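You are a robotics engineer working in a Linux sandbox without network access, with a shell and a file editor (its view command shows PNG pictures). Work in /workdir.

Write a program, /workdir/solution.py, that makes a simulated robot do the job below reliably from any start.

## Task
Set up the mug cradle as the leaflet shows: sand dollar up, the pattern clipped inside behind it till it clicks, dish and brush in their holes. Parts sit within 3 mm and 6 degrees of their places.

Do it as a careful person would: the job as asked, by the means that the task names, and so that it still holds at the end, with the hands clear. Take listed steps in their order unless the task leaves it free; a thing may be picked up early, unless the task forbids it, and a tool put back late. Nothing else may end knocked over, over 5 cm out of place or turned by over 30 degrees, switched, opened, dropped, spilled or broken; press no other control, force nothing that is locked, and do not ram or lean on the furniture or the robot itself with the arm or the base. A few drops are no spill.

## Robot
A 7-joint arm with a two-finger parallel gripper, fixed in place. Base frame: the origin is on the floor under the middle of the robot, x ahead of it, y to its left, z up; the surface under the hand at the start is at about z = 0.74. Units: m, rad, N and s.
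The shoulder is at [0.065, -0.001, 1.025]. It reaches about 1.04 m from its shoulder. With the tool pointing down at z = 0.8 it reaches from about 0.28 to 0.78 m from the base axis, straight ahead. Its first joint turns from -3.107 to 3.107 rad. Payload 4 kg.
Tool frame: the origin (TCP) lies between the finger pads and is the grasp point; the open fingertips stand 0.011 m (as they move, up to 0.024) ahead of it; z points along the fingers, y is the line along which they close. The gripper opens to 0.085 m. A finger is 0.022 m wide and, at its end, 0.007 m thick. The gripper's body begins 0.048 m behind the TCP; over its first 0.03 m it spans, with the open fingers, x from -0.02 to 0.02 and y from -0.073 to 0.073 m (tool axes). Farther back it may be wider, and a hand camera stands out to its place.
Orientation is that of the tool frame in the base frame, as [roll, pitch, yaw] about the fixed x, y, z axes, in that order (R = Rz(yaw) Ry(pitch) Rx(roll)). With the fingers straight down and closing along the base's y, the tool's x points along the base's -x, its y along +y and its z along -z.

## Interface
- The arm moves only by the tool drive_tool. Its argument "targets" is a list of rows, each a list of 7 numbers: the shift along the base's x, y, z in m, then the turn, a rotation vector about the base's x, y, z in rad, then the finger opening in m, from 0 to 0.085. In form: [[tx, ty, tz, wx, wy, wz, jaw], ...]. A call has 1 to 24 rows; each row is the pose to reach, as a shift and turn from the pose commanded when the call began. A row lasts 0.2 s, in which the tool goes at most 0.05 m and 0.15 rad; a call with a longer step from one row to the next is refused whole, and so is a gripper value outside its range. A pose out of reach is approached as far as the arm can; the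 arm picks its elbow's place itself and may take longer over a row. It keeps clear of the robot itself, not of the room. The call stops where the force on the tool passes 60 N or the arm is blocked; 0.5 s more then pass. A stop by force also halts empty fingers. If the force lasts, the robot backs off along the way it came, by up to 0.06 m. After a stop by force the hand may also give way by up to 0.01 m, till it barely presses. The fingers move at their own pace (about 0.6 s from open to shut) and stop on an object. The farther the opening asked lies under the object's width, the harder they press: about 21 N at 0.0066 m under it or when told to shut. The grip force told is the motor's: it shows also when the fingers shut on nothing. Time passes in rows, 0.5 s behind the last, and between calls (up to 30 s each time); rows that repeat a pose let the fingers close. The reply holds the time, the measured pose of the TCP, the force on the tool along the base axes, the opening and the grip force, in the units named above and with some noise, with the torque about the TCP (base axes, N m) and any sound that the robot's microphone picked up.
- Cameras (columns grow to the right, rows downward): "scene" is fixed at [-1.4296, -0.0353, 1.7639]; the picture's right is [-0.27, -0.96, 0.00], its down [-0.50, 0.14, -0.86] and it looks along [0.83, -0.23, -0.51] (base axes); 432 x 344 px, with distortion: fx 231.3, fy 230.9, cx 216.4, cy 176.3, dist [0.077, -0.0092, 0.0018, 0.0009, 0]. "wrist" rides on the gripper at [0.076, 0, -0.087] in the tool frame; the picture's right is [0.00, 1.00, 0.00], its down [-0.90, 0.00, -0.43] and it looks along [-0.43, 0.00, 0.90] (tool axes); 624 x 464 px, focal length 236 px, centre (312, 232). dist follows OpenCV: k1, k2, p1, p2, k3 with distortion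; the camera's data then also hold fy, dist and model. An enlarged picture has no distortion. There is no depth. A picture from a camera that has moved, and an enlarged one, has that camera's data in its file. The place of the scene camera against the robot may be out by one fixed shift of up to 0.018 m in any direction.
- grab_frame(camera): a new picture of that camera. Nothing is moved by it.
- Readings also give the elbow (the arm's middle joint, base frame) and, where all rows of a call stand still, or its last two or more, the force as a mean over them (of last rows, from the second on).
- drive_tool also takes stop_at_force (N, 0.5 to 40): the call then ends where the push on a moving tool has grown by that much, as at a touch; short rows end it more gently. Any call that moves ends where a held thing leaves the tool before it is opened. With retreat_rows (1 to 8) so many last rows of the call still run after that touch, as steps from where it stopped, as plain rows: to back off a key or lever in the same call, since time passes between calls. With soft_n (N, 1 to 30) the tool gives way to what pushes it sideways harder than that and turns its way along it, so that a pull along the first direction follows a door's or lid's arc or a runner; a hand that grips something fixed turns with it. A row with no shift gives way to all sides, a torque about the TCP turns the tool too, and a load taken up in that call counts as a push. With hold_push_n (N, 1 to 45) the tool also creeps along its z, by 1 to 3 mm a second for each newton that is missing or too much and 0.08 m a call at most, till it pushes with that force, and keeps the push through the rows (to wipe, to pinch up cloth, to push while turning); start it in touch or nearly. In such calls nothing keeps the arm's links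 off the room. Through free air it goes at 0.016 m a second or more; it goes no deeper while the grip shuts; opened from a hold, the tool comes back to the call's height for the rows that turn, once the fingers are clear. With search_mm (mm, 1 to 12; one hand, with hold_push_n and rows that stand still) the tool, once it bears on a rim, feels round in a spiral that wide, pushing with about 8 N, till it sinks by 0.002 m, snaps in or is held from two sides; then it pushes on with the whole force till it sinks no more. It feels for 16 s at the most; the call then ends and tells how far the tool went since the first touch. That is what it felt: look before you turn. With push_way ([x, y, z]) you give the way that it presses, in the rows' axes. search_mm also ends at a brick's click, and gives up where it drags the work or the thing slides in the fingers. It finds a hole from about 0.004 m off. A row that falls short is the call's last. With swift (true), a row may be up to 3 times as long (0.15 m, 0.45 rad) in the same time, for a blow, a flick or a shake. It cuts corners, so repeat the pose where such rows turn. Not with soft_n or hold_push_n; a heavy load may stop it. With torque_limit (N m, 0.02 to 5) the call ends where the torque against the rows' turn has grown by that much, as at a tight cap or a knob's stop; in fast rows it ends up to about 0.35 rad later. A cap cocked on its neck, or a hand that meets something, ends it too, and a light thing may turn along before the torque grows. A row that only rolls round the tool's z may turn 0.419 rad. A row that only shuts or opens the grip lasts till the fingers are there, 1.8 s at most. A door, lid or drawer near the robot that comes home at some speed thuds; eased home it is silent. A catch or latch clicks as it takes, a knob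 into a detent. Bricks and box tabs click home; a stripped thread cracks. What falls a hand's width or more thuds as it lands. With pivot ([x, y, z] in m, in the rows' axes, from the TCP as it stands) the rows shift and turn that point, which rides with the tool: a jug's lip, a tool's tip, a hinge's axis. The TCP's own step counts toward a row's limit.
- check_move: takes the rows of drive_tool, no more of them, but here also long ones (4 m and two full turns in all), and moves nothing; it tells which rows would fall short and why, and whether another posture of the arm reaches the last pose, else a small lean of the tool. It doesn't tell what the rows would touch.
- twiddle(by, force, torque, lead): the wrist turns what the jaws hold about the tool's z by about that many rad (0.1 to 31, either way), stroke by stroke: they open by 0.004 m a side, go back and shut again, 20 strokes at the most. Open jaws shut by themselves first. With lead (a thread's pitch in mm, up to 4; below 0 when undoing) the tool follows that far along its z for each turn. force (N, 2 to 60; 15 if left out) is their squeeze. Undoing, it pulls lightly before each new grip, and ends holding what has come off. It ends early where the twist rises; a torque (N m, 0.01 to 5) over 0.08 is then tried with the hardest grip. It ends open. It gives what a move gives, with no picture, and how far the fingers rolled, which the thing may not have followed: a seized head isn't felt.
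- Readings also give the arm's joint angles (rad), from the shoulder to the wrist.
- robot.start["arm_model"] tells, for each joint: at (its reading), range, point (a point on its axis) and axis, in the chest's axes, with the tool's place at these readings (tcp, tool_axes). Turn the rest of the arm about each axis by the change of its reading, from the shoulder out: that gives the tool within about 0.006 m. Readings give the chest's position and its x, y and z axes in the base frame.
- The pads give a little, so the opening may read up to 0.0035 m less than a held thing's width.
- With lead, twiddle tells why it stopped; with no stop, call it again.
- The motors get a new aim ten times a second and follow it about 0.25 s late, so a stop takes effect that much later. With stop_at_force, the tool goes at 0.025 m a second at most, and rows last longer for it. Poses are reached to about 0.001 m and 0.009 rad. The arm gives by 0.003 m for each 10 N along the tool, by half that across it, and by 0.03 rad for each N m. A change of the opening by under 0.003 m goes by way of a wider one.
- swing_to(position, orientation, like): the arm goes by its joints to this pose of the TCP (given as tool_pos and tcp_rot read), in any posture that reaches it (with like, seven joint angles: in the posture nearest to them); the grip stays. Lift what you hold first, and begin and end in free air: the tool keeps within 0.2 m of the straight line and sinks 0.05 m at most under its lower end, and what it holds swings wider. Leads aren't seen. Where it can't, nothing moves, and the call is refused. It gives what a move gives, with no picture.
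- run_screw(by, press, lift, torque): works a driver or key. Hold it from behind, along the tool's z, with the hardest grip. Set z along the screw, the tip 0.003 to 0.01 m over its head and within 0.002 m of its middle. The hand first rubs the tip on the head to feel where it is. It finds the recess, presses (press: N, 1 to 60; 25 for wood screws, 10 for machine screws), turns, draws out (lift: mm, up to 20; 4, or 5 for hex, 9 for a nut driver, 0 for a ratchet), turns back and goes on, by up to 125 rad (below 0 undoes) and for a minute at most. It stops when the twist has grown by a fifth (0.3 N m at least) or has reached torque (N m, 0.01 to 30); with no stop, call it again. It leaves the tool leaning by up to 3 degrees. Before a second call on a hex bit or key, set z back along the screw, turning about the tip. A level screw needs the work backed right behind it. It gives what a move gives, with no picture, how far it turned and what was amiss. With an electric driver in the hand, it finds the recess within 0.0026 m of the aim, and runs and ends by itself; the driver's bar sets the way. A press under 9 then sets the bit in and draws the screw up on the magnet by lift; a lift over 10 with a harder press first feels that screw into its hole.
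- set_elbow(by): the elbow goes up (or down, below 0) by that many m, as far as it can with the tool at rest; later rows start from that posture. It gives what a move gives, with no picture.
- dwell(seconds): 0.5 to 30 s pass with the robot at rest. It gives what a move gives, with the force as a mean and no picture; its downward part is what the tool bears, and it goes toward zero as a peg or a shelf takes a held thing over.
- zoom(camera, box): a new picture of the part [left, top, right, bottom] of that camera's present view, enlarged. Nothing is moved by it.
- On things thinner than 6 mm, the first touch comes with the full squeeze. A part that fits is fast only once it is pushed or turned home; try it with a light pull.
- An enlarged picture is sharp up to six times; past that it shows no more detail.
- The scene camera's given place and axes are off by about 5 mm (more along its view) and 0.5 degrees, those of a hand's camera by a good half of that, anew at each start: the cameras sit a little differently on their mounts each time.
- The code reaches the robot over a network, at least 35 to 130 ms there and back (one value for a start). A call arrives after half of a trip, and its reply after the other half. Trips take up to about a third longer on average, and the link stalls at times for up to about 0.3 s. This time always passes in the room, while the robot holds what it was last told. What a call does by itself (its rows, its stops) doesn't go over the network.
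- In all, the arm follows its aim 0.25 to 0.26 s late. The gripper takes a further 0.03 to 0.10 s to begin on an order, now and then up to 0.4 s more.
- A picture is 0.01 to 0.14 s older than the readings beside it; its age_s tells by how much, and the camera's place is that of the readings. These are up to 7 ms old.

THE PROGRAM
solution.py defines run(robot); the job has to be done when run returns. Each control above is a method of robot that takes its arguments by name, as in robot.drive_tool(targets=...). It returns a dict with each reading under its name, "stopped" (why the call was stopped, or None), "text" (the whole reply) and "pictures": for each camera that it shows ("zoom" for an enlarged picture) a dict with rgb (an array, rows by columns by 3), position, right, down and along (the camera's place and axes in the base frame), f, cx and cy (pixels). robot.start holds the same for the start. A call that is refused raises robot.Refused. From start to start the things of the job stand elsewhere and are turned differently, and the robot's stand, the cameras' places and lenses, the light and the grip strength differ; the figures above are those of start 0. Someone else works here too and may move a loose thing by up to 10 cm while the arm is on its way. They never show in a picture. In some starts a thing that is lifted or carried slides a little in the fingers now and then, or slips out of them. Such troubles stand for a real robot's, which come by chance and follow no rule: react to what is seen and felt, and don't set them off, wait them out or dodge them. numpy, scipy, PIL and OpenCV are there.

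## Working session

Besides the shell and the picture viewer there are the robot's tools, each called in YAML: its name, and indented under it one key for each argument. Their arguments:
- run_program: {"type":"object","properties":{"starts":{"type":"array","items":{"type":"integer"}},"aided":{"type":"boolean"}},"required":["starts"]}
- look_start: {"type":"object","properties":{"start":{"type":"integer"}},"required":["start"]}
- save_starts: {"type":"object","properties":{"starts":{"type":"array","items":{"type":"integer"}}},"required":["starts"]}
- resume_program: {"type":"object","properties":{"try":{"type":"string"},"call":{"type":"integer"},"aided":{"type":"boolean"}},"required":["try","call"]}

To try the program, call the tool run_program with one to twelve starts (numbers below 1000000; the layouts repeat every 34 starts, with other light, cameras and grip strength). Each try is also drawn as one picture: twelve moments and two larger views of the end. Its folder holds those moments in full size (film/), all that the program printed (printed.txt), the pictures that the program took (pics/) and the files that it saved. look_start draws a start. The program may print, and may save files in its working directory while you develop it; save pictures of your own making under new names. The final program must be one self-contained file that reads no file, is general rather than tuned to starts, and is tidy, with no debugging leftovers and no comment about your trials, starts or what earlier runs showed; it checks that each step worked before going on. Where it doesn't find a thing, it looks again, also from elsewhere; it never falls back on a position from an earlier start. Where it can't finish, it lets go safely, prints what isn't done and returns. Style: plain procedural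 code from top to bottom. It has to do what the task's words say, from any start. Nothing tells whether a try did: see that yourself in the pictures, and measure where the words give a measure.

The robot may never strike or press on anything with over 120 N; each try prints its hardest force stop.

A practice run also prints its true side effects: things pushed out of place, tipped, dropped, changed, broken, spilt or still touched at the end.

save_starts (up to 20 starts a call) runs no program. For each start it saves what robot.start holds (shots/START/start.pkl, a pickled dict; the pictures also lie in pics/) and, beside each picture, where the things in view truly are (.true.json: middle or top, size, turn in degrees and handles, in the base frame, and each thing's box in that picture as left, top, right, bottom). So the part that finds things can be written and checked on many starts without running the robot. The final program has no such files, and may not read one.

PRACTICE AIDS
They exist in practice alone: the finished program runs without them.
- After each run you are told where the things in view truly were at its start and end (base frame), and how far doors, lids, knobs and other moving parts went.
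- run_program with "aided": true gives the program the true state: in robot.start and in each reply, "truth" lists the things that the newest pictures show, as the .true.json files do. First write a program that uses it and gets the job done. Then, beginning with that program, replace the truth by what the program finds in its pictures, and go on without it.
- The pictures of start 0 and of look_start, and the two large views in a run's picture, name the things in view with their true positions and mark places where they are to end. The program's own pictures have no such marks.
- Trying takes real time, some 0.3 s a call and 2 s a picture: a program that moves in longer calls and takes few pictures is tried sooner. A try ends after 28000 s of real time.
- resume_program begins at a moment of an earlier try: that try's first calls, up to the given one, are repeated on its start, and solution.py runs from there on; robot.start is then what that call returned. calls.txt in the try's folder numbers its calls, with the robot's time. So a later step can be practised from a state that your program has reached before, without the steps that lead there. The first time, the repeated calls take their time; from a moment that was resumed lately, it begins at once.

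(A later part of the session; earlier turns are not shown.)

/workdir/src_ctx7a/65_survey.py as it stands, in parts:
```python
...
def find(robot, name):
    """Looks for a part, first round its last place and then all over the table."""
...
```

run_program:
  starts: [122,132,133,134,135,136,137,138,139,140,141,142]
  aided: true

```text
start 122: the program ran to its end; ended at 530 s after 289 calls; force stops 0; side effects: none; picture: runs/047_start122/film.png
truly, at the start (base frame, m): cradle base middle [0.419, 0.465, 0.75], turned 44.0 degrees; notched saddle middle [0.101, 0.767, 0.779], turned -55.0 degrees; red peg middle [0.129, 0.622, 0.787], turned -55.0 degrees; notched saddle middle [0.135, 0.718, 0.779], turned -55.0 degrees; red peg middle [0.227, 0.691, 0.787], turned -55.0 degrees; frosted glass mug middle [0.56, 0.304, 0.805], turned -25.0 degrees; paint dish middle [0.522, 0.197, 0.77], turned -45.0 degrees; chubby blue brush middle [0.589, 0.136, 0.821], turned -45.0 degrees; pattern clip middle [0.714, 0.283, 0.816], turned -45.0 degrees; mug board middle [0.585, 0.26, 0.789], turned -45.0 degrees
truly, at the end (base frame, m): cradle base middle [0.419, 0.464, 0.75], turned 44.0 degrees; notched saddle middle [0.427, 0.456, 0.783], turned -136.0 degrees; red peg middle [0.353, 0.508, 0.791], turned -71.0 degrees; notched saddle middle [0.39, 0.42, 0.783], turned -136.0 degrees; red peg middle [0.361, 0.393, 0.791], turned -111.0 degrees; frosted glass mug middle [0.388, 0.446, 0.837], turned -46.0 degrees; paint dish middle [0.518, 0.49, 0.762], turned -101.0 degrees; chubby blue brush middle [0.449, 0.575, 0.825], turned -22.0 degrees; pattern clip middle [0.415, 0.444, 0.889], turned -46.0 degrees; mug board middle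 [0.585, 0.26, 0.789], turned -45.0 degrees
The cradle is set up.

start 132: the program ran to its end; ended at 477 s after 264 calls; force stops 0; side effects: none; picture: runs/047_start132/film.png
truly, at the start (base frame, m): cradle base middle [0.317, 0.416, 0.75], turned -45.0 degrees; notched saddle middle [0.034, 0.67, 0.779], turned -49.0 degrees; red peg middle [0.078, 0.529, 0.787], turned -49.0 degrees; notched saddle middle [0.073, 0.625, 0.779], turned -49.0 degrees; red peg middle [0.168, 0.608, 0.787], turned -49.0 degrees; frosted glass mug middle [0.492, 0.242, 0.805], turned -28.0 degrees; paint dish middle [0.448, 0.137, 0.77], turned -48.0 degrees; chubby blue brush middle [0.512, 0.073, 0.821], turned -48.0 degrees; pattern clip middle [0.645, 0.213, 0.816], turned -48.0 degrees; mug board middle [0.515, 0.197, 0.789], turned -48.0 degrees; leaflet middle [0.539, 0.638, 0.873], turned -50.0 degrees
truly, at the end (base frame, m): cradle base middle [0.317, 0.416, 0.75], turned -45.0 degrees; notched saddle middle [0.272, 0.444, 0.783], turned -45.0 degrees; red peg middle [0.359, 0.483, 0.791], turned -74.0 degrees; notched saddle middle [0.308, 0.407, 0.783], turned -45.0 degrees; red peg middle [0.244, 0.472, 0.791], turned -74.0 degrees; frosted glass mug middle [0.296, 0.448, 0.837], turned -135.0 degrees; paint dish middle [0.344, 0.318, 0.762], turned -153.0 degrees; chubby blue brush middle [0.428, 0.389, 0.825], turned -33.0 degrees; pattern clip middle [0.296, 0.42, 0.889], turned -135.0 degrees; cradle parts board middle [0.08, 0.617, 0.749], turned -49.0 degrees
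The cradle is set up.

start 133: the program ran to its end; ended at 500 s after 266 calls; force stops 0; side effects: none; picture: runs/047_start133/film.png
truly, at the start (base frame, m): cradle base middle [0.303, 0.351, 0.75], turned -42.0 degrees; notched saddle middle [0.114, 0.712, 0.779], turned -58.0 degrees; red peg middle [0.134, 0.565, 0.787], turned -58.0 degrees; notched saddle middle [0.146, 0.66, 0.779], turned -58.0 degrees; red peg middle [0.236, 0.628, 0.787], turned -58.0 degrees; frosted glass mug middle [0.55, 0.244, 0.805], turned -31.0 degrees; paint dish middle [0.502, 0.141, 0.77], turned -51.0 degrees; chubby blue brush middle [0.562, 0.075, 0.821], turned -51.0 degrees; pattern clip middle [0.702, 0.208, 0.816], turned -51.0 degrees; mug board middle [0.571, 0.198, 0.789], turned -51.0 degrees
truly, at the end (base frame, m): cradle base middle [0.303, 0.351, 0.75], turned -42.0 degrees; notched saddle middle [0.295, 0.342, 0.783], turned 138.0 degrees; red peg middle [0.341, 0.42, 0.791], turned -60.0 degrees; notched saddle middle [0.256, 0.376, 0.783], turned 138.0 degrees; red peg middle [0.226, 0.403, 0.791], turned -60.0 degrees; frosted glass mug middle [0.281, 0.381, 0.837], turned -132.0 degrees; paint dish middle [0.334, 0.255, 0.762], turned -133.0 degrees; chubby blue brush middle [0.416, 0.33, 0.825], turned -32.0 degrees; pattern clip middle [0.282, 0.353, 0.889], turned -132.0 degrees; cradle parts board middle [0.151, 0.652, 0.749], turned -58.0 degrees
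truly, parts that move: brown carton back bottom flap turns from 90 (shut) to 0 (open) degrees: 0 at the start, 0 to 0 on the way, 0 at the end
The cradle is set up.

start 134: the program ran to its end; ended at 497 s after 277 calls; force stops 0; side effects: none; picture: runs/047_start134/film.png
truly, at the start (base frame, m): cradle base middle [0.352, 0.451, 0.75], turned -45.0 degrees; notched saddle middle [0.043, 0.69, 0.779], turned -31.0 degrees; red peg middle [0.127, 0.569, 0.787], turned -31.0 degrees; notched saddle middle [0.094, 0.659, 0.779], turned -31.0 degrees; frosted glass mug middle [0.536, 0.29, 0.805], turned -25.0 degrees; paint dish middle [0.498, 0.182, 0.77], turned -45.0 degrees; chubby blue brush middle [0.566, 0.122, 0.821], turned -45.0 degrees; pattern clip middle [0.691, 0.269, 0.816], turned -45.0 degrees; cradle parts board middle [0.103, 0.654, 0.749], turned -31.0 degrees
truly, at the end (base frame, m): cradle base middle [0.351, 0.45, 0.75], turned -45.0 degrees; notched saddle middle [0.343, 0.442, 0.784], turned 135.0 degrees; red peg middle [0.394, 0.518, 0.791], turned -56.0 degrees; notched saddle middle [0.306, 0.478, 0.783], turned -45.0 degrees; red peg middle [0.278, 0.506, 0.791], turned -76.0 degrees; frosted glass mug middle [0.331, 0.482, 0.837], turned -135.0 degrees; paint dish middle [0.377, 0.353, 0.762], turned -150.0 degrees; chubby blue brush middle [0.463, 0.424, 0.825], turned -30.0 degrees; pattern clip middle [0.331, 0.454, 0.889], turned -135.0 degrees; cradle parts board middle [0.103, 0.654, 0.749], turned -31.0 degrees
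The cradle is set up.

start 135: the program ran to its end; ended at 521 s after 290 calls; force stops 0; side effects: none; picture: runs/047_start135/film.png
truly, at the start (base frame, m): cradle base middle [0.409, 0.438, 0.75], turned -134.0 degrees; notched saddle middle [0.081, 0.664, 0.779], turned -44.0 degrees; red peg middle [0.135, 0.526, 0.787], turned -44.0 degrees; notched saddle middle [0.124, 0.622, 0.779], turned -44.0 degrees; red peg middle [0.219, 0.612, 0.787], turned -44.0 degrees; frosted glass mug middle [0.545, 0.278, 0.805], turned -35.0 degrees; paint dish middle [0.503, 0.157, 0.77], turned -49.0 degrees; chubby blue brush middle [0.566, 0.092, 0.821], turned -49.0 degrees; pattern clip middle [0.701, 0.23, 0.816], turned -49.0 degrees; mug board middle [0.571, 0.216, 0.789], turned -49.0 degrees
truly, at the end (base frame, m): cradle base middle [0.409, 0.438, 0.75], turned -134.0 degrees; notched saddle middle [0.401, 0.446, 0.783], turned -134.0 degrees; notched saddle middle [0.437, 0.483, 0.783], turned -134.0 degrees; red peg middle [0.477, 0.396, 0.791], turned -59.0 degrees; frosted glass mug middle [0.442, 0.459, 0.837], turned 136.0 degrees; paint dish middle [0.313, 0.41, 0.762], turned 37.0 degrees; chubby blue brush middle [0.384, 0.325, 0.825], turned -4.0 degrees; pattern clip middle [0.414, 0.459, 0.889], turned 136.0 degrees; leaflet middle [0.603, 0.654, 0.873], turned -41.0 degrees; cradle parts board middle [0.131, 0.615, 0.749], turned -44.0 degrees
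The cradle is set up.

start 136: the program ran to its end; ended at 478 s after 255 calls; force stops 0; side effects: none; picture: runs/047_start136/film.png
truly, at the start (base frame, m): cradle base middle [0.327, 0.411, 0.75], turned -150.0 degrees; notched saddle middle [0.049, 0.691, 0.779], turned -54.0 degrees; red peg middle [0.081, 0.546, 0.787], turned -54.0 degrees; notched saddle middle [0.085, 0.642, 0.779], turned -54.0 degrees; red peg middle [0.178, 0.618, 0.787], turned -54.0 degrees; frosted glass mug middle [0.489, 0.233, 0.805], turned -25.0 degrees; paint dish middle [0.451, 0.126, 0.77], turned -45.0 degrees; chubby blue brush middle [0.518, 0.066, 0.821], turned -45.0 degrees; pattern clip middle [0.644, 0.212, 0.816], turned -45.0 degrees; mug board middle [0.515, 0.189, 0.789], turned -45.0 degrees
truly, at the end (base frame, m): cradle base middle [0.327, 0.411, 0.75], turned -150.0 degrees; notched saddle middle [0.321, 0.421, 0.784], turned -150.0 degrees; red peg middle [0.381, 0.353, 0.791], turned -64.0 degrees; notched saddle middle [0.366, 0.447, 0.783], turned -150.0 degrees; frosted glass mug middle [0.363, 0.422, 0.837], turned 121.0 degrees; paint dish middle [0.227, 0.41, 0.762], turned 25.0 degrees; chubby blue brush middle [0.273, 0.309, 0.825], turned -34.0 degrees; pattern clip middle [0.337, 0.43, 0.89], turned 121.0 degrees; leaflet middle [0.532, 0.639, 0.873], turned -52.0 degrees
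The cradle is set up.

start 137: the program ran to its end; ended at 522 s after 305 calls; force stops 0; side effects: none; picture: runs/047_start137/film.png
truly, at the start (base frame, m): cradle base middle [0.468, 0.07, 0.75], turned -90.0 degrees; notched saddle middle [0.459, 0.465, 0.779], turned -99.0 degrees; red peg middle [0.38, 0.34, 0.787], turned -99.0 degrees; notched saddle middle [0.45, 0.405, 0.779], turned -99.0 degrees; red peg middle [0.498, 0.322, 0.787], turned -99.0 degrees; frosted glass mug middle [0.461, -0.181, 0.805], turned -70.0 degrees; paint dish middle [0.358, -0.23, 0.77], turned -90.0 degrees; chubby blue brush middle [0.363, -0.32, 0.821], turned -90.0 degrees; pattern clip middle [0.555, -0.305, 0.816], turned -90.0 degrees; cradle parts board middle [0.449, 0.395, 0.749], turned -99.0 degrees; leaflet middle [0.743, 0.046, 0.873], turned -88.0 degrees
truly, at the end (base frame, m): cradle base middle [0.468, 0.07, 0.75], turned -90.0 degrees; notched saddle middle [0.456, 0.07, 0.783], turned 90.0 degrees; red peg middle [0.456, 0.162, 0.791], turned -108.0 degrees; notched saddle middle [0.456, 0.122, 0.783], turned -90.0 degrees; red peg middle [0.545, 0.087, 0.791], turned -149.0 degrees; frosted glass mug middle [0.476, 0.106, 0.838], turned -179.0 degrees; paint dish middle [0.418, -0.017, 0.762], turned 180.0 degrees; chubby blue brush middle [0.528, -0.028, 0.825], turned -79.0 degrees; pattern clip middle [0.455, 0.087, 0.89], turned -179.0 degrees; cradle parts board middle [0.449, 0.395, 0.749], turned -99.0 degrees
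The cradle is set up.

start 138: the program ran to its end; ended at 632 s after 371 calls; force stops 0; side effects: none; picture: runs/047_start138/film.png
truly, at the start (base frame, m): cradle base middle [0.443, 0.082, 0.75], turned -93.0 degrees; notched saddle middle [0.478, 0.469, 0.779], turned -89.0 degrees; red peg middle [0.421, 0.332, 0.787], turned -89.0 degrees; notched saddle middle [0.479, 0.409, 0.779], turned -89.0 degrees; red peg middle [0.541, 0.335, 0.787], turned -89.0 degrees; frosted glass mug middle [0.504, -0.169, 0.805], turned -64.0 degrees; paint dish middle [0.407, -0.229, 0.77], turned -84.0 degrees; chubby blue brush middle [0.422, -0.318, 0.821], turned -84.0 degrees; pattern clip middle [0.612, -0.282, 0.816], turned -84.0 degrees; cradle parts board middle [0.48, 0.399, 0.749], turned -89.0 degrees
truly, at the end (base frame, m): cradle base middle [0.443, 0.082, 0.75], turned -93.0 degrees; notched saddle middle [0.431, 0.083, 0.783], turned 87.0 degrees; red peg middle [0.521, 0.097, 0.791], turned -81.0 degrees; frosted glass mug middle [0.453, 0.118, 0.837], turned 177.0 degrees; paint dish middle [0.407, -0.229, 0.77], turned -84.0 degrees; chubby blue brush middle [0.422, -0.318, 0.821], turned -84.0 degrees; pattern clip middle [0.434, 0.099, 0.886], turned 174.0 degrees; mug board middle [0.497, -0.219, 0.789], turned -84.0 degrees; leaflet middle [0.805, 0.089, 0.873], turned -95.0 degrees
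Trouble: the clip does not click.
Trouble: the clip did not stay on the rim.
Trouble: the clip did not stay on the rim.
Trouble: the clip did not stay on the rim.
Trouble: the clip did not stay on the rim.
Trouble: the clip did not stay on the rim.
Trouble: the clip did not stay on the rim.
Trouble: the clip did not stay on the rim.
Not done: clip, dish, brush.

start 139: the program ran to its end; ended at 516 s after 274 calls; force stops 0; side effects: none; picture: runs/047_start139/film.png
truly, at the start (base frame, m): cradle base middle [0.347, 0.404, 0.75], turned -51.0 degrees; notched saddle middle [0.123, 0.707, 0.779], turned -44.0 degrees; red peg middle [0.178, 0.569, 0.787], turned -44.0 degrees; notched saddle middle [0.166, 0.665, 0.779], turned -44.0 degrees; frosted glass mug middle [0.602, 0.282, 0.805], turned -31.0 degrees; paint dish middle [0.552, 0.18, 0.77], turned -51.0 degrees; chubby blue brush middle [0.612, 0.113, 0.821], turned -51.0 degrees; pattern clip middle [0.753, 0.244, 0.816], turned -51.0 degrees; cradle parts board middle [0.173, 0.658, 0.749], turned -44.0 degrees
truly, at the end (base frame, m): cradle base middle [0.347, 0.404, 0.75], turned -51.0 degrees; notched saddle middle [0.305, 0.436, 0.783], turned 129.0 degrees; red peg middle [0.396, 0.466, 0.791], turned -56.0 degrees; notched saddle middle [0.338, 0.396, 0.783], turned 129.0 degrees; red peg middle [0.28, 0.467, 0.791], turned -38.0 degrees; frosted glass mug middle [0.331, 0.437, 0.837], turned -141.0 degrees; paint dish middle [0.364, 0.304, 0.762], turned -162.0 degrees; chubby blue brush middle [0.456, 0.366, 0.825], turned -41.0 degrees; pattern clip middle [0.327, 0.409, 0.889], turned -140.0 degrees; cradle parts board middle [0.174, 0.657, 0.749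], turned -45.0 degrees
The cradle is set up.

start 140: the program ran to its end; ended at 466 s after 236 calls; force stops 0; side effects: none; picture: runs/047_start140/film.png
truly, at the start (base frame, m): cradle base middle [0.332, 0.561, 0.75], turned -132.0 degrees; notched saddle middle [0.056, 0.773, 0.779], turned -49.0 degrees; notched saddle middle [0.096, 0.728, 0.779], turned -49.0 degrees; frosted glass mug middle [0.489, 0.38, 0.805], turned -24.0 degrees; paint dish middle [0.452, 0.272, 0.77], turned -44.0 degrees; chubby blue brush middle [0.521, 0.213, 0.821], turned -44.0 degrees; pattern clip middle [0.643, 0.361, 0.816], turned -44.0 degrees; mug board middle [0.515, 0.336, 0.789], turned -44.0 degrees
truly, at the end (base frame, m): cradle base middle [0.332, 0.561, 0.75], turned -132.0 degrees; notched saddle middle [0.358, 0.608, 0.783], turned 48.0 degrees; red peg middle [0.402, 0.523, 0.791], turned -41.0 degrees; notched saddle middle [0.323, 0.569, 0.784], turned -132.0 degrees; frosted glass mug middle [0.363, 0.583, 0.837], turned 138.0 degrees; paint dish middle [0.237, 0.529, 0.762], turned 44.0 degrees; chubby blue brush middle [0.312, 0.449, 0.825], turned -36.0 degrees; pattern clip middle [0.335, 0.583, 0.89], turned 138.0 degrees; cradle parts board middle [0.102, 0.72, 0.749], turned -49.0 degrees
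Trouble: the handle peg is out of the fingertips' reach.
Trouble: the handle peg is out of the fingertips' reach.
The cradle is set up.

start 141: the program ran to its end; ended at 606 s after 350 calls; force stops 0; side effects: none; picture: runs/047_start141/film.png
truly, at the start (base frame, m): cradle base middle [0.419, 0.391, 0.75], turned -35.0 degrees; notched saddle middle [0.117, 0.628, 0.779], turned -39.0 degrees; red peg middle [0.184, 0.497, 0.787], turned -39.0 degrees; notched saddle middle [0.164, 0.59, 0.779], turned -39.0 degrees; red peg middle [0.26, 0.59, 0.787], turned -39.0 degrees; frosted glass mug middle [0.599, 0.201, 0.805], turned -25.0 degrees; paint dish middle [0.561, 0.093, 0.77], turned -45.0 degrees; chubby blue brush middle [0.628, 0.033, 0.821], turned -45.0 degrees; pattern clip middle [0.753, 0.18, 0.816], turned -45.0 degrees; mug board middle [0.624, 0.157, 0.789], turned -45.0 degrees
truly, at the end (base frame, m): cradle base middle [0.419, 0.391, 0.75], turned -35.0 degrees; notched saddle middle [0.412, 0.381, 0.783], turned 145.0 degrees; red peg middle [0.337, 0.434, 0.791], turned -34.0 degrees; notched saddle middle [0.37, 0.411, 0.783], turned -35.0 degrees; red peg middle [0.449, 0.465, 0.791], turned -74.0 degrees; frosted glass mug middle [0.395, 0.418, 0.838], turned -125.0 degrees; paint dish middle [0.462, 0.3, 0.762], turned -139.0 degrees; chubby blue brush middle [0.534, 0.385, 0.825], turned -28.0 degrees; pattern clip middle [0.398, 0.39, 0.89], turned -125.0 degrees; cradle parts board middle [0.171, 0.584, 0.749], turned -39.0 degrees
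The cradle is set up.

start 142: the program ran to its end; ended at 535 s after 289 calls; force stops 0; side effects: none; picture: runs/047_start142/film.png
truly, at the start (base frame, m): cradle base middle [0.387, 0.416, 0.75], turned -45.0 degrees; notched saddle middle [0.111, 0.666, 0.779], turned -52.0 degrees; red peg middle [0.147, 0.522, 0.787], turned -52.0 degrees; notched saddle middle [0.148, 0.619, 0.779], turned -52.0 degrees; red peg middle [0.242, 0.596, 0.787], turned -52.0 degrees; frosted glass mug middle [0.549, 0.231, 0.805], turned -25.0 degrees; paint dish middle [0.51, 0.124, 0.77], turned -45.0 degrees; chubby blue brush middle [0.577, 0.063, 0.821], turned -45.0 degrees; pattern clip middle [0.703, 0.209, 0.816], turned -45.0 degrees; mug board middle [0.574, 0.187, 0.789], turned -45.0 degrees; leaflet middle [0.581, 0.633, 0.873], turned -57.0 degrees
truly, at the end (base frame, m): cradle base middle [0.387, 0.416, 0.75], turned -45.0 degrees; notched saddle middle [0.38, 0.407, 0.783], turned 135.0 degrees; red peg middle [0.43, 0.483, 0.791], turned -77.0 degrees; notched saddle middle [0.343, 0.444, 0.783], turned -45.0 degrees; red peg middle [0.314, 0.472, 0.791], turned -56.0 degrees; frosted glass mug middle [0.368, 0.448, 0.837], turned -135.0 degrees; paint dish middle [0.414, 0.318, 0.762], turned -151.0 degrees; chubby blue brush middle [0.499, 0.388, 0.825], turned -60.0 degrees; pattern clip middle [0.367, 0.42, 0.889], turned -135.0 degrees; cradle parts board middle [0.154, 0.611, 0.749], turned -52.0 degrees
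Trouble: the brush slipped out of the fingers.
The cradle is set up.
```

```bash
cd /workdir; python3 sm.py 047 | cut -c1-230; grep -n -A70 "PLAN clip" runs/047_start138/dbg.txt | cut -c1-200 | head -90
```

```text
047_start122 rs2 fs2 fp2 hp2 m m c p cm d2 b2 Fmax 4@224
      st0 pt0 st0 pt0 mug(-34.8,8.6)t83 dt0 bt0 clip(-16.8,-11.6)t83
047_start132 rs2 fs3 fp3 hp2 m m c p d2 b2 Fmax 4@119
      st0 pt0 st0 pt0 mug(-37.5,7.8)t83 dt0 bt0 clip(-17.7,-12.0)t83
047_start133 rs3 fs5 fp2 hp4 m c p d2 b2 Fmax 4@146
      st0 pt0 st0 pt0 mug(-36.4,7.6)t83 dt0 bt0 clip(-16.9,-12.6)t83
047_start134 rs2 fs8 fp2 hp2 m m c p d2 b2 Fmax 4@136
      st0 pt0 st0 pt0 mug(-36.8,8.5)t83 dt0 bt0 clip(-17.0,-11.3)t83
047_start135 rs2 fs2 fp2 hp2 m m c p cm s d2 b2 Fmax 4@114
      st0 pt1 st0 pt0 mug(-38.0,9.2)t83 dt0 bt0 clip(-18.6,-11.0)t83
047_start136 rs2 fs2 fp2 hp2 m c p cm d2 b3 Fmax 5@195
      st1 pt0 st0 pt0 mug(-36.7,8.5)t83 dt0 bt0 clip(-18.2,-11.5)t83
047_start137 rs2 fs2 fp2 hp2 m c p d2 b2 cm cm cm Fmax 4@288
      st0 pt0 st0 pt0 mug(-36.0,8.0)t83 dt0 bt0 clip(-17.0,-13.0)t83
047_start138 rs2 fs5 fp2 hp2 m c p cm <c207 v59    ! ['heard: pop']> p cm <c251 v73    ! ['heard: pop']> p <c278 v79 clip does not click> p <c281 v81 clip did not stay on the r> m p <c315 v94 clip did not stay on the r> p <c326 v9
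      st0 pt0 st0 pt8 mug(-36.5,8.1)t83 dt0 bt0 clip(-16.5,-9.9)t77
047_start139 rs3 fs2 fp2 hp2 rs2 m c p d2 b2 Fmax 4@151
      st0 pt0 st0 pt0 mug(-35.7,8.3)t83 dt0 bt0 clip(-16.5,-12.4)t83
047_start140 rs2 fs3 fp2 hp2 m c p <c186 v54 handle peg is out of the f> <c186 v54 handle peg is out of the f> d2 b2 Fmax 4@118
      st0 pt0 st1 pt0 mug(-37.1,8.3)t82 dt0 bt0 clip(-18.4,-12.5)t82
047_start141 rs2 fs3 fp3 hp2 m m c p cm cm d2 b2 cm Fmax 4@122
      st0 pt0 st0 pt0 mug(-35.1,8.4)t83 dt0 bt0 clip(-16.6,-12.9)t83
047_start142 rs3 fs2 fp2 hp2 m c p cm d2 b <c248 v70 brush slipped out of the f> b2 Fmax 8@28
      st0 pt0 st0 pt0 mug(-36.1,9.2)t83 dt0 bt0 clip(-17.0,-11.3)t83
93:[c147 v41] PLAN clip False 2.09 [ 0.  -8.5 28.8] [-180.  -30.   90.] [-0.6   0.61  0.02  1.45 -0.39  0.8   0.96] [-0.66  0.66  0.02  1.84 -0.74  1.37 -0.5 ]
94-[c147 v41] travel 16 0 0.026 [-0.6   0.61  0.02  1.45 -0.39  0.8   0.96]
95-[c149 v42] look at clip [-0.5 -0.  -0. ] [-0.  -0.   0.2] 0.9685
96-[c152 v43] look at clip [-0.2  0.1  0. ] [ 0.  0. -0.] 0.9595
97-[c154 v43] gripped 0.0159 [-0.16 -0.01  0.09]
98-[c155 v43] travel 26 0.26 0.002389 [-0.66  0.66  0.02  1.84 -0.74  1.37 -0.5 ]
99-[c158 v44] track base False [ 1.  0. -0.] [0. 0. 0.] 0.949
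100-[c159 v45] in hand [-0.2  1.2 -0.1] [ 1.2  0.  -0.8] 0.885
101-[c160 v46] look at mug [ 0.1 -0.2  0.1] [0.3 0.  0. ] 0.75
102-[c162 v47] look at mug [ 0.  -0.1  0.2] [ 0.1 -0.   0. ] 0.6949
103-[c164 v48] in hand [0.  0.1 0.1] [-0.  0.  0.] 0.8889
104-[c166 v48]    push -0.5 1.5 0.4354 -0.1697 [0.49 1.47 0.8 ]
105-[c167 v48]    push 1.558 2.442 3.193 1.614 [ 0.69  1.8  -0.45]
106-[c168 v48]    push 3.347 3.653 4.946 2.664 [ 0.56  1.55 -1.25]
107-[c169 v48]    push 5.02 4.98 8.954 5.33 [ 0.26  1.72 -2.35]
108-[c172 v48] PLAN push 0.5923 [  0.  -26.6  30.8] [-180.  -56.   90.] [-0.33  0.29  0.01  1.9  -0.52  1.14 -1.01]
109-[c172 v48] travel 6 0 0.005248 [-0.33  0.29  0.01  1.9  -0.52  1.14 -1.01]
110-[c174 v49] look at mug [-0.7  0.2 -0.6] [-0.1 -0.2 -1. ] 0.9776
111-[c175 v50] look at clip [0.2 0.3 2.5] [ 0.  -0.9  0.1] 0.5901
112-[c178 v50]    push 7 9 17.46 7.99 [-1.31  1.07 -1.89]
113-[c179 v50]    push 9.293 9.707 21.35 9.081 [-1.92  1.11 -3.33]
114-[c179 v50]    ! ['heard: snap']
115-[c180 v50]    push 11.99 10.01 21.74 10.51 [-1.99  0.64 -5.33]
116-[c184 v51] look at mug [0.  0.2 2.5] [-0.1  0.2 -0.1] 0.985
117-[c184 v51] travel 6 0 0.03886 [-0.22  0.12  0.    1.8  -0.45  1.26 -1.51]
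118-[c186 v52] travel 15 0 0.06428 [ 0.6   0.24  0.    1.72  0.15  1.17 -1.  ]
119-[c188 v53] travel 16 0 0.07554 [ 1.23 -0.03  0.    2.08  0.62  1.14 -0.02]
120-[c190 v54] track base True [ 0.1 -0.1 -0. ] [ 0. -0.  0.] 0.8931
121-[c190 v54] inspect rear saddle [0.2 2.5 4.3] [2.3 0.1 0.8] 0.7761
122-[c190 v54] inspect front saddle [-0.1 -0.   0.1] [-0.1  0.  -0. ] 0.9157
123-[c190 v54] inspect foot peg [-0.2  0.3 -0.1] [-0.5  0.5 -0. ] 1
124-[c190 v54] inspect handle peg [-0.3 -0.2  0.6] [-0.7 -0.5  0. ] 0.6266
125-[c190 v54] inspect clipped mug [ 0.1 -0.1 -0.6] [ 0.5  0.1 -0.2] 0.8956
126:[c190 v54] PLAN clipped mug False 1.099 [  0.   59.9 123.1] [-180.  -30.  -90.] [-0.56  0.57  0.01  1.9  -0.79  1.36 -0.59] [-0.5   0.49  0.    1.92 -0.82  1.36 -0.66]
127-[c190 v54] travel 29 0.26 0.007214 [-0.56  0.57  0.01  1.9  -0.79  1.36 -0.59]
128-[c193 v55] look at clipped mug [-0.1 -0.1  0.4] [0. 0. 0.] 0.9
129-[c196 v56] look at clipped mug [ 0.1 -0.1  0.1] [ 0.2  0.  -0. ] 0.918
130-[c198 v56] gripped 0.0159 [-0.23 -0.14  0.36]
131-[c200 v57] in hand [ 1.1 -0.1  0.5] [ 0.2 -0.6 -1. ] 0.9429
132-[c202 v58] in hand [0.1 0.3 0.2] [ 0.2  0.  -0.5] 0.9429
133-[c204 v59] in hand [-0.6 -0.   0.1] [-0.   0.5  0.4] 0.9434
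134-[c207 v59]    set down [-0.49  0.38  0.38] [-0.3 -0.3 -2. ]
135-[c207 v59]    ! ['heard: pop']
136-[c209 v59] travel 9 0 0.007147 [-0.22  0.12  0.    1.8  -0.45  1.26 -1.51]
137-[c211 v60] travel 15 0 0.06216 [ 0.6   0.24  0.    1.72  0.15  1.17 -1.  ]
138-[c213 v61] travel 16 0 0.07087 [ 1.23 -0.03  0.    2.08  0.62  1.14 -0.02]
139-[c215 v62] track base True [-0.5  0.2 -0. ] [-0.  0. -0.] 0.9244
140-[c215 v62] inspect rear saddle [-0.1  0.3 -0.2] [-0.7  1.2  0.3] 0.7167
141-[c215 v62] inspect front saddle [-0.1 -0.1  0.5] [-0.2 -0.1 -0.2] 0.9877
142-[c215 v62] inspect foot peg [0.2 0.1 0.3] [-0.5  0.5 -0. ] 1
143-[c215 v62] inspect handle peg [-0.5 -0.4  0.5] [-0.5 -0.  -0. ] 0.589
144-[c215 v62] inspect mug [ 0.  -0.3  1.2] [ 0.2 -0.   0.1] 0.913
145-[c215 v62] PLAN push 0.6907 [  0.  -26.6  30.8] [-180.  -56.   90.] [-0.32  0.3   0.01  1.89 -0.51  1.15 -1.03]
146-[c215 v62] travel 26 0 0.004434 [-0.32  0.3   0.01  1.89 -0.51  1.15 -1.03]
147-[c218 v63] look at mug [-0.1  0.1  0.3] [0.2 0.1 0.1] 0.9699
148-[c219 v64] look at clip [0.  0.4 3.3] [-0.  -0.9  0.1] 0.5248
149-[c222 v64]    push 7 9 14.4 6.279 [-0.45  3.05 -3.17]
150-[c223 v64]    push 9.412 9.588 16.87 7.659 [-1.48  2.71 -4.38]
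151-[c224 v64]    push 11.73 10.27 19.13 9.487 [-1.88  2.43 -5.35]
152-[c224 v64]    ! ['heard: snap']
153-[c225 v64]    push 13.58 11.42 21.16 10.64 [-2.38  2.17 -6.75]
154-[c229 v65] look at mug [ 0.   0.5 -3.8] [-0.1  0.1 -0.2] 0.8444
155-[c229 v65] travel 6 0 0.04383 [-0.22  0.12  0.    1.79 -0.45  1.26 -1.51]
156-[c231 v66] travel 15 0 0.06293 [ 0.6   0.24  0.    1.72  0.15  1.17 -1.  ]
157-[c233 v67] travel 16 0 0.07541 [ 1.23 -0.03  0.    2.08  0.62  1.14 -0.02]
158-[c235 v68] track base True [ 0.5 -0.1 -0. ] [ 0.  0. -0.] 0.9494
159-[c235 v68] inspect rear saddle [-0.1  0.  -0.1] [ 0.  -5.4 -0.5] 0.6806
160-[c235 v68] inspect front saddle [-0.2 -0.2  0.7] [-0.1  0.5 -0.3] 0.962
161-[c235 v68] inspect foot peg [-0.1  0.1  0.5] [-0.3 -3.1  0. ] 0.9333
162-[c235 v68] inspect handle peg [-0.2 -0.5  0.6] [-0.7 -0.7 -0. ] 0.6948
163-[c235 v68] inspect clipped mug [-0.1  0.7 -5.1] [ 0.3  0.1 -0.3] 0.9171
164:[c235 v68] PLAN clipped mug False 1.098 [  0.   59.9 123.1] [-180.  -30.  -90.] [-0.55  0.56  0.01  1.91 -0.8   1.35 -0.59] [-0.5   0.49  0.    1.92 -0.82  1.36 -0.66]
165-[c235 v68] travel 29 0.26 0.007257 [-0.55  0.56  0.01  1.91 -0.8   1.35 -0.59]
166-[c238 v69] look at clipped mug [ 0.1 -0.3 -0.4] [0.4 0.1 0. ] 0.9324
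167-[c241 v70] look at clipped mug [ 0.  -0.1  0. ] [ 0.1 -0.   0. ] 0.9231
168-[c243 v70] gripped 0.016 [0.31 0.02 0.13]
169-[c245 v71] in hand [-0.1  0.3  0.3] [0.2 0.3 1. ] 0.9151
170-[c247 v72] in hand [ 0.1 -0.   0.2] [-0.1 -0.1  0.3] 0.9423
171-[c249 v73] in hand [ 0.3 -0.4  0.1] [-0.2 -0.4  0.1] 0.9423
172-[c251 v73]    ! ['heard: pop']
173-[c252 v73]    set down [-1.21  0.48  0.03] [ 0.2  0.2 -1.1]
174-[c254 v73] travel 9 0 0.004306 [-0.22  0.12  0.    1.8  -0.45  1.26 -1.51]
175-[c256 v74] travel 15 0 0.06182 [ 0.6   0.24  0.    1.72  0.15  1.17 -1.  ]
176-[c258 v75] travel 16 0 0.07198 [ 1.22 -0.03  0.    2.08  0.62  1.14 -0.02]
177-[c260 v76] track base True [-0.4 -0.1 -0. ] [0. 0. 0.] 0.9242
178-[c260 v76] inspect rear saddle [-0.2  0.4 -0.2] [-0.3  0.2 -0.1] 0.6984
179-[c260 v76] inspect front saddle [-0.   0.2 -0. ] [-0.4  0.1 -0.6] 0.9059
180-[c260 v76] inspect foot peg [-0.1  0.2  0.3] [-0.4  0.4 -0. ] 0.9924
181-[c260 v76] inspect handle peg [-0.2 -0.1 -0.5] [-0.5 -0.1 -0. ] 0.6318
182-[c260 v76] inspect mug [ 0.5 -0.2 -0.7] [ 0.3  0.1 -0.6] 0.9194
```

```bash
cd /workdir; sed -n 183,260p runs/047_start138/dbg.txt | grep -v travel | cut -c1-160; sed -n '196,209p;243,254p' runs/047_start138/log.txt | cut -c1-230; grep -h "inspect.*saddle" runs/047*/dbg.txt | awk '{print}' | python3 -c "
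import sys,re
for l in sys.stdin:
    v=[float(x) for x in re.findall(r'-?\d+\.\d*',l[l.find('saddle'):])]
    if v[2]>1.5: print(l.strip())"
```

```text
[c260 v76] PLAN push 0.6887 [  0.  -26.6  30.8] [-180.  -56.   90.] [-0.31  0.31  0.01  1.88 -0.5   1.16 -1.05]
[c263 v77] look at mug [ 0.   0.3 -0. ] [0.1 0.1 0. ] 0.9774
[c264 v78] look at clip [-0.3  0.1  1.2] [ 0.  -1.4  0.2] 0.4646
[c267 v78]    push 7 9 14.44 6.938 [-0.94  3.04 -2.6 ]
[c268 v78]    push 8.987 10.01 16.53 8.344 [-1.26  3.   -3.81]
[c269 v78]    push 10.73 11.27 18.36 9.367 [-1.78  2.44 -5.08]
[c270 v78]    push 12.41 12.59 20.21 10.12 [-2.64  2.74 -5.96]
[c271 v78]    push 14.2 13.8 24.29 11.92 [-3.16  2.79 -6.92]
[c272 v78]    push 16.15 14.85 25.88 13.46 [-3.51  2.55 -7.84]
[c273 v78]    push 17.6 16.4 29.91 14.52 [-4.28  2.51 -8.17]
[c274 v78]    push 19.69 17.31 31.05 16.31 [-5.01  2.51 -9.18]
[c278 v79] look at mug [-0.5  0.2 -0.5] [-0.  -0.2  0.4] 0.9778
[c278 v79] TROUBLE the clip does not click
[c278 v79] PLAN push 0.5785 [  0.  -26.6  30.8] [-180.  -56.   90.] [-0.31  0.3   0.01  1.89 -0.51  1.15 -1.04]
[c280 v80] look at mug [0.1 0.  0.1] [ 0.1  0.  -0.1] 0.9704
[c281 v81] look at clip [-1.8  0.2  1.8] [ 0.  -1.   0.1] 0.306
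[c281 v81] TROUBLE the clip did not stay on the rim
[c281 v81] PLAN mug False 0.5734 [-47.4  26.7  92.9] [-173.5  -39.8 -119.2] [-0.4   0.56  0.01  1.94 -0.64  1.27 -1.12] [-0.34  0.49  0.    1.95 -0.66  1.3  -1.
[c283 v82] look at mug [-0.3 -0.2  0.1] [ 0.2 -0.1  0. ] 1
[c286 v83] look at mug [ 0.1  0.1 -0. ] [-0.1  0.1 -0. ] 1
[c288 v83] gripped 0.0064 [1.69 0.05 0.63]
[c290 v84] in hand [ 0.7 -1.   0.2] [ 0.3 -1.5 -3.3] 1
[c292 v85] in hand [ 0.5 -0.1 -0.2] [ 0.  -0.4 -0.2] 0.8986
[c294 v86] in hand [ 0.1 -0.1 -0.1] [-0.2 -0.1 -1.6] 1
[c297 v86]    set down [-0.66  0.72 -0.49] [ 1.7  0.1 -1.7]
[c305 v89] track base True [ 0.4  0.1 -0. ] [0. 0. 0.] 0.8743
[c305 v89] inspect rear saddle [-0.2  0.4  0.1] [-0.7  0.8  0. ] 0.6825
[c305 v89] inspect front saddle [-0.2 -0.2  0.6] [ 0.1 -1.1 -0. ] 0.974
[c305 v89] inspect foot peg [-0.3 -0.   0.1] [-0.6 -7.2 -0.3] 0.9703
[c305 v89] inspect handle peg [-0.3 -0.5 -0. ] [-0.7 -0.7  0. ] 0.6151
[c305 v89] inspect mug [-0.2 -0.2 -0.1] [ 0.3 -0.1  0.3] 0.8978
[c312 v92] detect clip [433.3  78.8 895.7] [-78.2  -7.3 174.7] 0.8339
[c312 v92] PLAN push 0.9345 [  0.  -26.6  30.8] [-180.  -56.   90.] [-0.32  0.29  0.01  1.89 -0.51  1.14 -1.03]
[c314 v93] look at mug [0.1 0.1 0.3] [0.2 0.1 0.3] 0.9699
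[c315 v94] look at clip [0.2 0.1 0.6] [ 0.   2.7 -0.3] 0.2906
[c315 v94] TROUBLE the clip did not stay on the rim
[c322 v97] detect clip [433.5  78.4 895.2] [-78.   -6.8 174.5] 0.8478
[c322 v97] PLAN push 0.7656 [  0.  -26.6  30.8] [-180.  -56.   90.] [-0.32  0.29  0.01  1.9  -0.51  1.14 -1.02]
[c325 v98] look at mug [-0.1  0.   0.3] [0.1 0.  0. ] 0.9773
[c326 v99] look at clip [-0.5 -0.  -0.1] [ 0.   2.1 -0.2] 0.2801
[c326 v99] TROUBLE the clip did not stay on the rim
[c333 v102] detect clip [433.4  78.3 895.3] [-77.8  -6.9 174.4] 0.8318
[c333 v102] PLAN push 0.7777 [  0.  -26.6  30.8] [-180.  -56.   90.] [-0.33  0.29  0.01  1.9  -0.52  1.14 -1.02]
[c336 v103] look at mug [-0.   0.2 -0.3] [ 0.   0.1 -0.1] 0.9773
[c337 v104] look at clip [-0.4 -0.  -0.1] [ 0.   1.9 -0.2] 0.2801
[c337 v104] TROUBLE the clip did not stay on the rim
[c344 v107] detect clip [433.5  78.5 894.9] [-78.1  -6.9 174.6] 0.8302
[c344 v107] PLAN push 0.7798 [  0.  -26.6  30.8] [-180.  -56.   90.] [-0.33  0.29  0.01  1.9  -0.51  1.14 -1.02]
[c347 v108] look at mug [-0.   0.2 -0.1] [0.  0.  0.1] 0.9773
[c348 v109] look at clip [-0.4 -0.  -0.1] [ 0.   2.1 -0.2] 0.2827
[c348 v109] TROUBLE the clip did not stay on the rim
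[c355 v112] detect clip [433.5  78.3 895.1] [-78.1  -6.6 174.6] 0.8357
[c355 v112] PLAN push 0.7868 [  0.  -26.6  30.8] [-180.  -56.   90.] [-0.33  0.29  0.01  1.9  -0.52  1.14 -1.01]
196 zoom 0 {'camera': 'wrist', 'box': [53, 26, 495, 355]}  take/close_in/look_at_part/snap
197 drive 1  t350.6 p[0.4295, 0.0509, 0.905] F[-0.7, 0.4, -0.1] M[-0.01, 0.01, 0.02] o0.04 g0.0 q[-0.4  0.6  0.1  2.  -0.9  1.3 -0.5]   take/close_in/move/drive
198 drive 2  t352.0 p[0.4295, 0.0509, 0.9051] F[0.4, 0.3, 0.8] M[0.0, 0.03, 0.05] o0.0159 g24.0 q[-0.4  0.6  0.1  2.  -0.9  1.3 -0.5]  ['mean force: [-0.23, -0.14, 0.36]'] take/close_in/set_jaw/drive
199 drive 6  t353.8 p[0.4301, 0.051, 0.9184] F[0.8, -1.0, -3.4] M[-0.23, 0.05, -0.01] o0.0159 g23.7 q[-0.4  0.6  0.1  2.  -0.9  1.3 -0.5]  ['mean force: [-0.18, -0.12, -3.39]'] install/deliver/arrive/drive
200 zoom 0 {'camera': 'wrist', 'box': [25, 7, 515, 371]}  set_down/hover/look_in_hand/snap
201 drive 3  t355.1 p[0.428, 0.0525, 0.9226] F[-0.3, -0.2, -4.1] M[-0.25, 0.03, -0.01] o0.0159 g24.0 q[-0.4  0.6  0.1  2.  -0.9  1.3 -0.5]  ['mean force: [-0.06, 0.15, -3.37]'] set_down/hover/arrive/drive
202 zoom 0 {'camera': 'wrist', 'box': [14, 0, 516, 374]}  set_down/hover/look_in_hand/snap
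203 drive 3  t356.5 p[0.427, 0.0528, 0.9182] F[-0.8, -0.9, -3.1] M[-0.22, 0.03, -0.02] o0.0159 g23.5 q[-0.4  0.6  0.1  2.  -0.9  1.3 -0.5]  ['mean force: [-0.24, -0.32, -3.1]'] set_down/hover/arrive/drive
204 zoom 0 {'camera': 'wrist', 'box': [9, 0, 517, 378]}  set_down/hover/look_in_hand/snap
205 drive 2  t357.7 p[0.4271, 0.0524, 0.9149] F[-0.1, -0.7, -3.4] M[-0.21, 0.01, -0.02] o0.0159 g23.9 q[-0.4  0.6  0.1  2.  -0.9  1.3 -0.5]   deliver/set_down/lower/drive
206 drive 1 {'stop_at_force': 3} t358.5 p[0.4282, 0.053, 0.9156] F[0.3, 0.2, -3.5] M[-0.22, 0.04, 0.02] o0.0159 g23.9 q[-0.4  0.6  0.1  2.  -0.9  1.3 -0.5]   lower/feel/move/drive
207 drive 8 {'stop_at_force': 3} t360.5 p[0.4289, 0.0534, 0.9075] F[-0.3, -0.3, -2.0] M[-0.06, 0.04, -0.03] o0.0159 g24.0 q[-0.4  0.6  0.1  2.  -0.9  1.2 -0.5] stopped in row 7: the force on the tool changed by as much as was aske
208 drive 2  t361.6 p[0.4288, 0.0532, 0.9075] F[-0.5, -0.9, 0.2] M[-0.01, 0.01, 0.03] o0.0359 g0.0 q[-0.4  0.6  0.1  2.  -0.9  1.2 -0.5]  ['mean force: [0.01, -0.14, -0.39]', 'heard: pop'] deliver/release/set_jaw/drive
209 drive 9  t364.0 p[0.4277, 0.0222, 0.9513] F[0.6, 0.0, 0.6] M[-0.02, -0.01, -0.03] o0.0359 g0.1 q[-0.5  0.6  0.1  1.9 -0.8  1.4 -0.5]  ['mean force: [-0.16, 0.08, 0.61]'] deliver/release/back_off/drive
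243 drive 2  t422.8 p[0.4297, 0.0557, 0.9051] F[-0.2, -0.6, -0.5] M[-0.06, 0.02, 0.0] o0.016 g24.0 q[-0.3  0.7  0.2  2.  -1.   1.3 -0.4]  ['mean force: [0.31, 0.02, 0.13]'] take/close_in/set_jaw/drive
244 drive 6  t424.6 p[0.4301, 0.0557, 0.9191] F[-0.3, -0.2, -3.3] M[-0.25, 0.06, 0.0] o0.016 g23.5 q[-0.3  0.6  0.2  2.  -0.9  1.4 -0.4]  ['mean force: [0.09, 0.09, -3.19]'] install/deliver/arrive/drive
245 zoom 0 {'camera': 'wrist', 'box': [25, 3, 520, 370]}  set_down/hover/look_in_hand/snap
246 drive 3  t426.0 p[0.4284, 0.0513, 0.9227] F[-0.2, 0.3, -3.0] M[-0.22, 0.05, 0.01] o0.016 g24.2 q[-0.3  0.6  0.2  2.  -0.9  1.4 -0.5]  ['mean force: [0.06, -0.64, -3.25]'] set_down/hover/arrive/drive
247 zoom 0 {'camera': 'wrist', 'box': [22, 0, 528, 376]}  set_down/hover/look_in_hand/snap
248 drive 3  t427.4 p[0.4297, 0.0515, 0.9188] F[1.0, 0.0, -3.7] M[-0.27, 0.05, 0.0] o0.016 g24.1 q[-0.3  0.6  0.2  2.  -0.9  1.4 -0.5]  ['mean force: [0.0, 0.03, -3.45]'] set_down/hover/arrive/drive
249 zoom 0 {'camera': 'wrist', 'box': [21, 0, 531, 379]}  set_down/hover/look_in_hand/snap
250 drive 3  t428.8 p[0.4304, 0.0503, 0.9141] F[-0.6, -0.2, -3.7] M[-0.23, 0.01, -0.02] o0.016 g23.3 q[-0.3  0.6  0.2  2.  -0.9  1.4 -0.5]   deliver/set_down/lower/drive
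251 drive 1 {'stop_at_force': 3} t429.5 p[0.4305, 0.0517, 0.9131] F[-0.3, -0.7, -3.9] M[-0.21, 0.03, -0.01] o0.016 g23.7 q[-0.3  0.6  0.2  2.  -0.9  1.4 -0.5]   lower/feel/move/drive
252 drive 7 {'stop_at_force': 3} t431.6 p[0.4309, 0.0522, 0.9058] F[0.2, 0.2, -1.1] M[-0.02, 0.01, -0.03] o0.016 g23.8 q[-0.3  0.7  0.2  2.  -0.9  1.3 -0.4] stopped in row 7: the force on the tool changed by as much as was asked; 
253 drive 2  t432.8 p[0.4309, 0.0522, 0.9058] F[-0.6, 0.4, -0.2] M[0.02, -0.01, 0.0] o0.0357 g0.1 q[-0.3  0.7  0.2  2.  -0.9  1.3 -0.4]  ['mean force: [0.17, 0.16, -0.31]'] deliver/release/set_jaw/drive
254 drive 9  t435.2 p[0.4273, 0.0227, 0.9492] F[-0.4, 0.1, -0.7] M[0.02, 0.0, 0.02] o0.0357 g0.0 q[-0.4  0.6  0.3  1.9 -0.9  1.5 -0.5]  ['mean force: [0.06, 0.14, 0.52]'] deliver/release/back_off/drive
[c137 v38] inspect front saddle [-0.1  1.9  4.4] [ 2.2 -1.9  0.6] 0.8222
[c156 v46] inspect rear saddle [-0.   2.2  4.8] [ 3.   1.6 -1.4] 0.6186
[c131 v38] inspect rear saddle [0.1 2.4 4.2] [2.5 0.2 1.4] 0.7945
[c254 v74] inspect front saddle [ 0.  -1.8  5.2] [-3.4  1.8 -0.5] 0.8734
[c279 v82] inspect rear saddle [0.1 2.4 4.3] [2.2 0.1 1.3] 0.8052
[c190 v54] inspect rear saddle [0.2 2.5 4.3] [2.3 0.1 0.8] 0.7761
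[c112 v29] inspect rear saddle [0.  4.2 4.6] [4.6 0.3 0.3] 0.9658
[c323 v90] inspect front saddle [0. 2. 5.] [ 2.8  1.2 -0.2] 0.9231
```

```bash
cd /workdir; grep -l "heard: pop" runs/*/dbg.txt; cat runs/0[34]*/dbg.txt | grep -c "PLAN clipped mug"; grep -n -E "tap|drawn|PLAN|inspect|look at rear" runs/047_start139/dbg.txt | cut -c1-150 | head -40; grep -h drawn runs/047*/dbg.txt
```

```text
runs/026_start12/dbg.txt
runs/028_start12/dbg.txt
runs/039_start6/dbg.txt
runs/043_start106/dbg.txt
runs/047_start138/dbg.txt
66
20:[c24 v13] PLAN rear saddle False 2.25 [  0.  -27.2  44.8] [180.  30.  90.] [ 1.6   0.93 -0.02  1.12  0.56  0.8   1.99] [ 0.98  0.94 -0.    1.09 -0.
22:[c27 v14] look at rear saddle [ 0.3  0.3 -0. ] [ 0.  0. -0.] 0.7524
23:[c30 v15] look at rear saddle [ 0.2 -0.8 -0. ] [-0. -0. -0.] 0.9667
27:[c39 v16]    tap [ 0.69  6.14 10.35] [-0.2  0.8  0.9]
28:[c42 v16]    tap [ 0.12 -0.12  7.29] [ 0.4 -0.1 -0.2]
29:[c45 v16]    tap [-2.52 -0.27  2.05] [0.  0.1 1.2]
30:[c46 v16]    drawn [-0.1   1.1   1.79]
31:[c49 v17] look at rear saddle [ 0.1 -0.   0. ] [-0.   0.   0.4] 0.6323
32:[c49 v17] PLAN front saddle False 2.145 [  0.  -27.2  44.8] [180.  30.  90.] [ 1.52  0.84 -0.03  1.32  0.61  0.68  1.97] [ 0.9   0.91 -0.    1.16 -
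39:[c64 v20]    tap [-0.23  4.69 10.64] [-1.3 -0.4 -0.6]
40:[c67 v20]    tap [ 0.57  0.33 -0.28] [ 0.3 -0.8  1.6]
42:[c70 v21] PLAN foot peg False 0.6628 [ 0.  0. 70.] [180.   0.  90.] [ 1.27  1.08  0.    0.57 -0.    1.49 -0.75] [ 1.13  0.63 -0.    1.49  0.    1.0
48:[c82 v23]    tap [-0.51  5.29 11.25] [ 0.  -0.5 -0.2]
49:[c85 v23]    tap [-0.55  0.25  0.1 ] [0.  1.5 1. ]
51:[c88 v24] PLAN handle peg False 0.4584 [ 0.  0. 70.] [180.   0.  90.] [ 1.36  0.78 -0.    1.22  0.    1.15 -0.49] [ 0.94  0.76 -0.    1.24  0.    1
57:[c100 v26]    tap [-0.36  3.95  9.95] [0.5 0.2 0.3]
58:[c103 v26]    tap [-0.05  0.47 -0.15] [ 0.8 -0.2  0.6]
63:[c112 v29] inspect rear saddle [0.  4.2 4.6] [4.6 0.3 0.3] 0.9658
64:[c112 v29] inspect front saddle [ 0.3  0.5 -0.5] [0.4 0.1 0.3] 0.9872
65:[c112 v29] inspect foot peg [ 0.5  0.3 -0. ] [-0.   0.3 -0. ] 0.9786
66:[c112 v29] inspect handle peg [ 0.3  0.4 -0.1] [-0.1  0.3 -0. ] 0.9799
67:[c112 v29] PLAN rear saddle False 7.191 [ 0.  54.8 62.8] [180.  30.  90.] [1.41 0.37 0.09 2.3  1.66 0.31 0.91] [1.44 0.36 0.18 2.23 1.1  0.25 1.5 ]
69:[c114 v30] look at rear saddle [ 0.4 -0.3 -0. ] [-0.  0. -0.] 0.9724
70:[c117 v31] look at rear saddle [0.1 0.2 0. ] [ 0.  -0.   0.1] 0.9006
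74:[c125 v32]    tap [-0.18  4.69  9.68] [-0.1  0.6 -0.4]
75:[c128 v32]    tap [ 0.16 -0.63 -0.11] [0.4 1.2 0.1]
80:[c137 v35] inspect rear saddle [ 0.1 -0.2 -0.4] [-0.2  0.1 -0.1] 0.9464
81:[c137 v35] inspect front saddle [ 0.1  0.4 -0.4] [ 0.5 -0.   0.2] 0.9936
82:[c137 v35] inspect foot peg [ 0.6 -0.   0.3] [-0.2 -0.1 -0. ] 0.9744
83:[c137 v35] inspect handle peg [ 0.5  0.1 -0.2] [-0.4 -0.  -0. ] 0.9871
88:[c143 v38] PLAN mug False 1.09 [-52.7  13.1  91.6] [-173.9  -34.8 -103.5] [ 0.19  0.64  0.04  1.58 -0.83  0.63  1.27] [ 0.45  0.59  0.01  1.86 -0.8
103:[c171 v47] inspect rear saddle [-0.2  0.2 -0.5] [ 0.4 -2.   0.9] 0.8312
104:[c171 v47] inspect front saddle [0.  0.1 0.3] [-0.2 -1.1 -0. ] 0.8966
105:[c171 v47] inspect foot peg [-0.2  0.4  0.1] [ 0.   0.4 -0. ] 0.9833
106:[c171 v47] inspect handle peg [ 0.1  0.2 -0.8] [-0.3 -0.1  0. ] 0.5947
107:[c171 v47] inspect mug [ 0.3 -0.3  1.3] [0.2 0.1 0.9] 0.9581
113:[c178 v50] PLAN clip False 1.935 [ 0.  -8.5 28.8] [-180.  -30.   90.] [ 0.27  0.84  0.01  1.01 -0.2   0.92  0.5 ] [ 0.23  0.78  0.01  1.57 -0.82  
128:[c203 v57] PLAN push 0.5741 [  0.  -26.6  30.8] [-180.  -56.   90.] [ 0.52  0.48  0.01  1.6  -0.52  1.19 -1.17]
143:[c224 v63] inspect rear saddle [ 0.1 -0.1  0.2] [-0.   0.2  0. ] 0.8228
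144:[c224 v63] inspect front saddle [ 0.1 -0.  -0.4] [-0.1  0.1  0. ] 0.8791
[c76 v18]    drawn [-0.1  -2.22  0.72]
[c46 v16]    drawn [-0.1   1.1   1.79]
```

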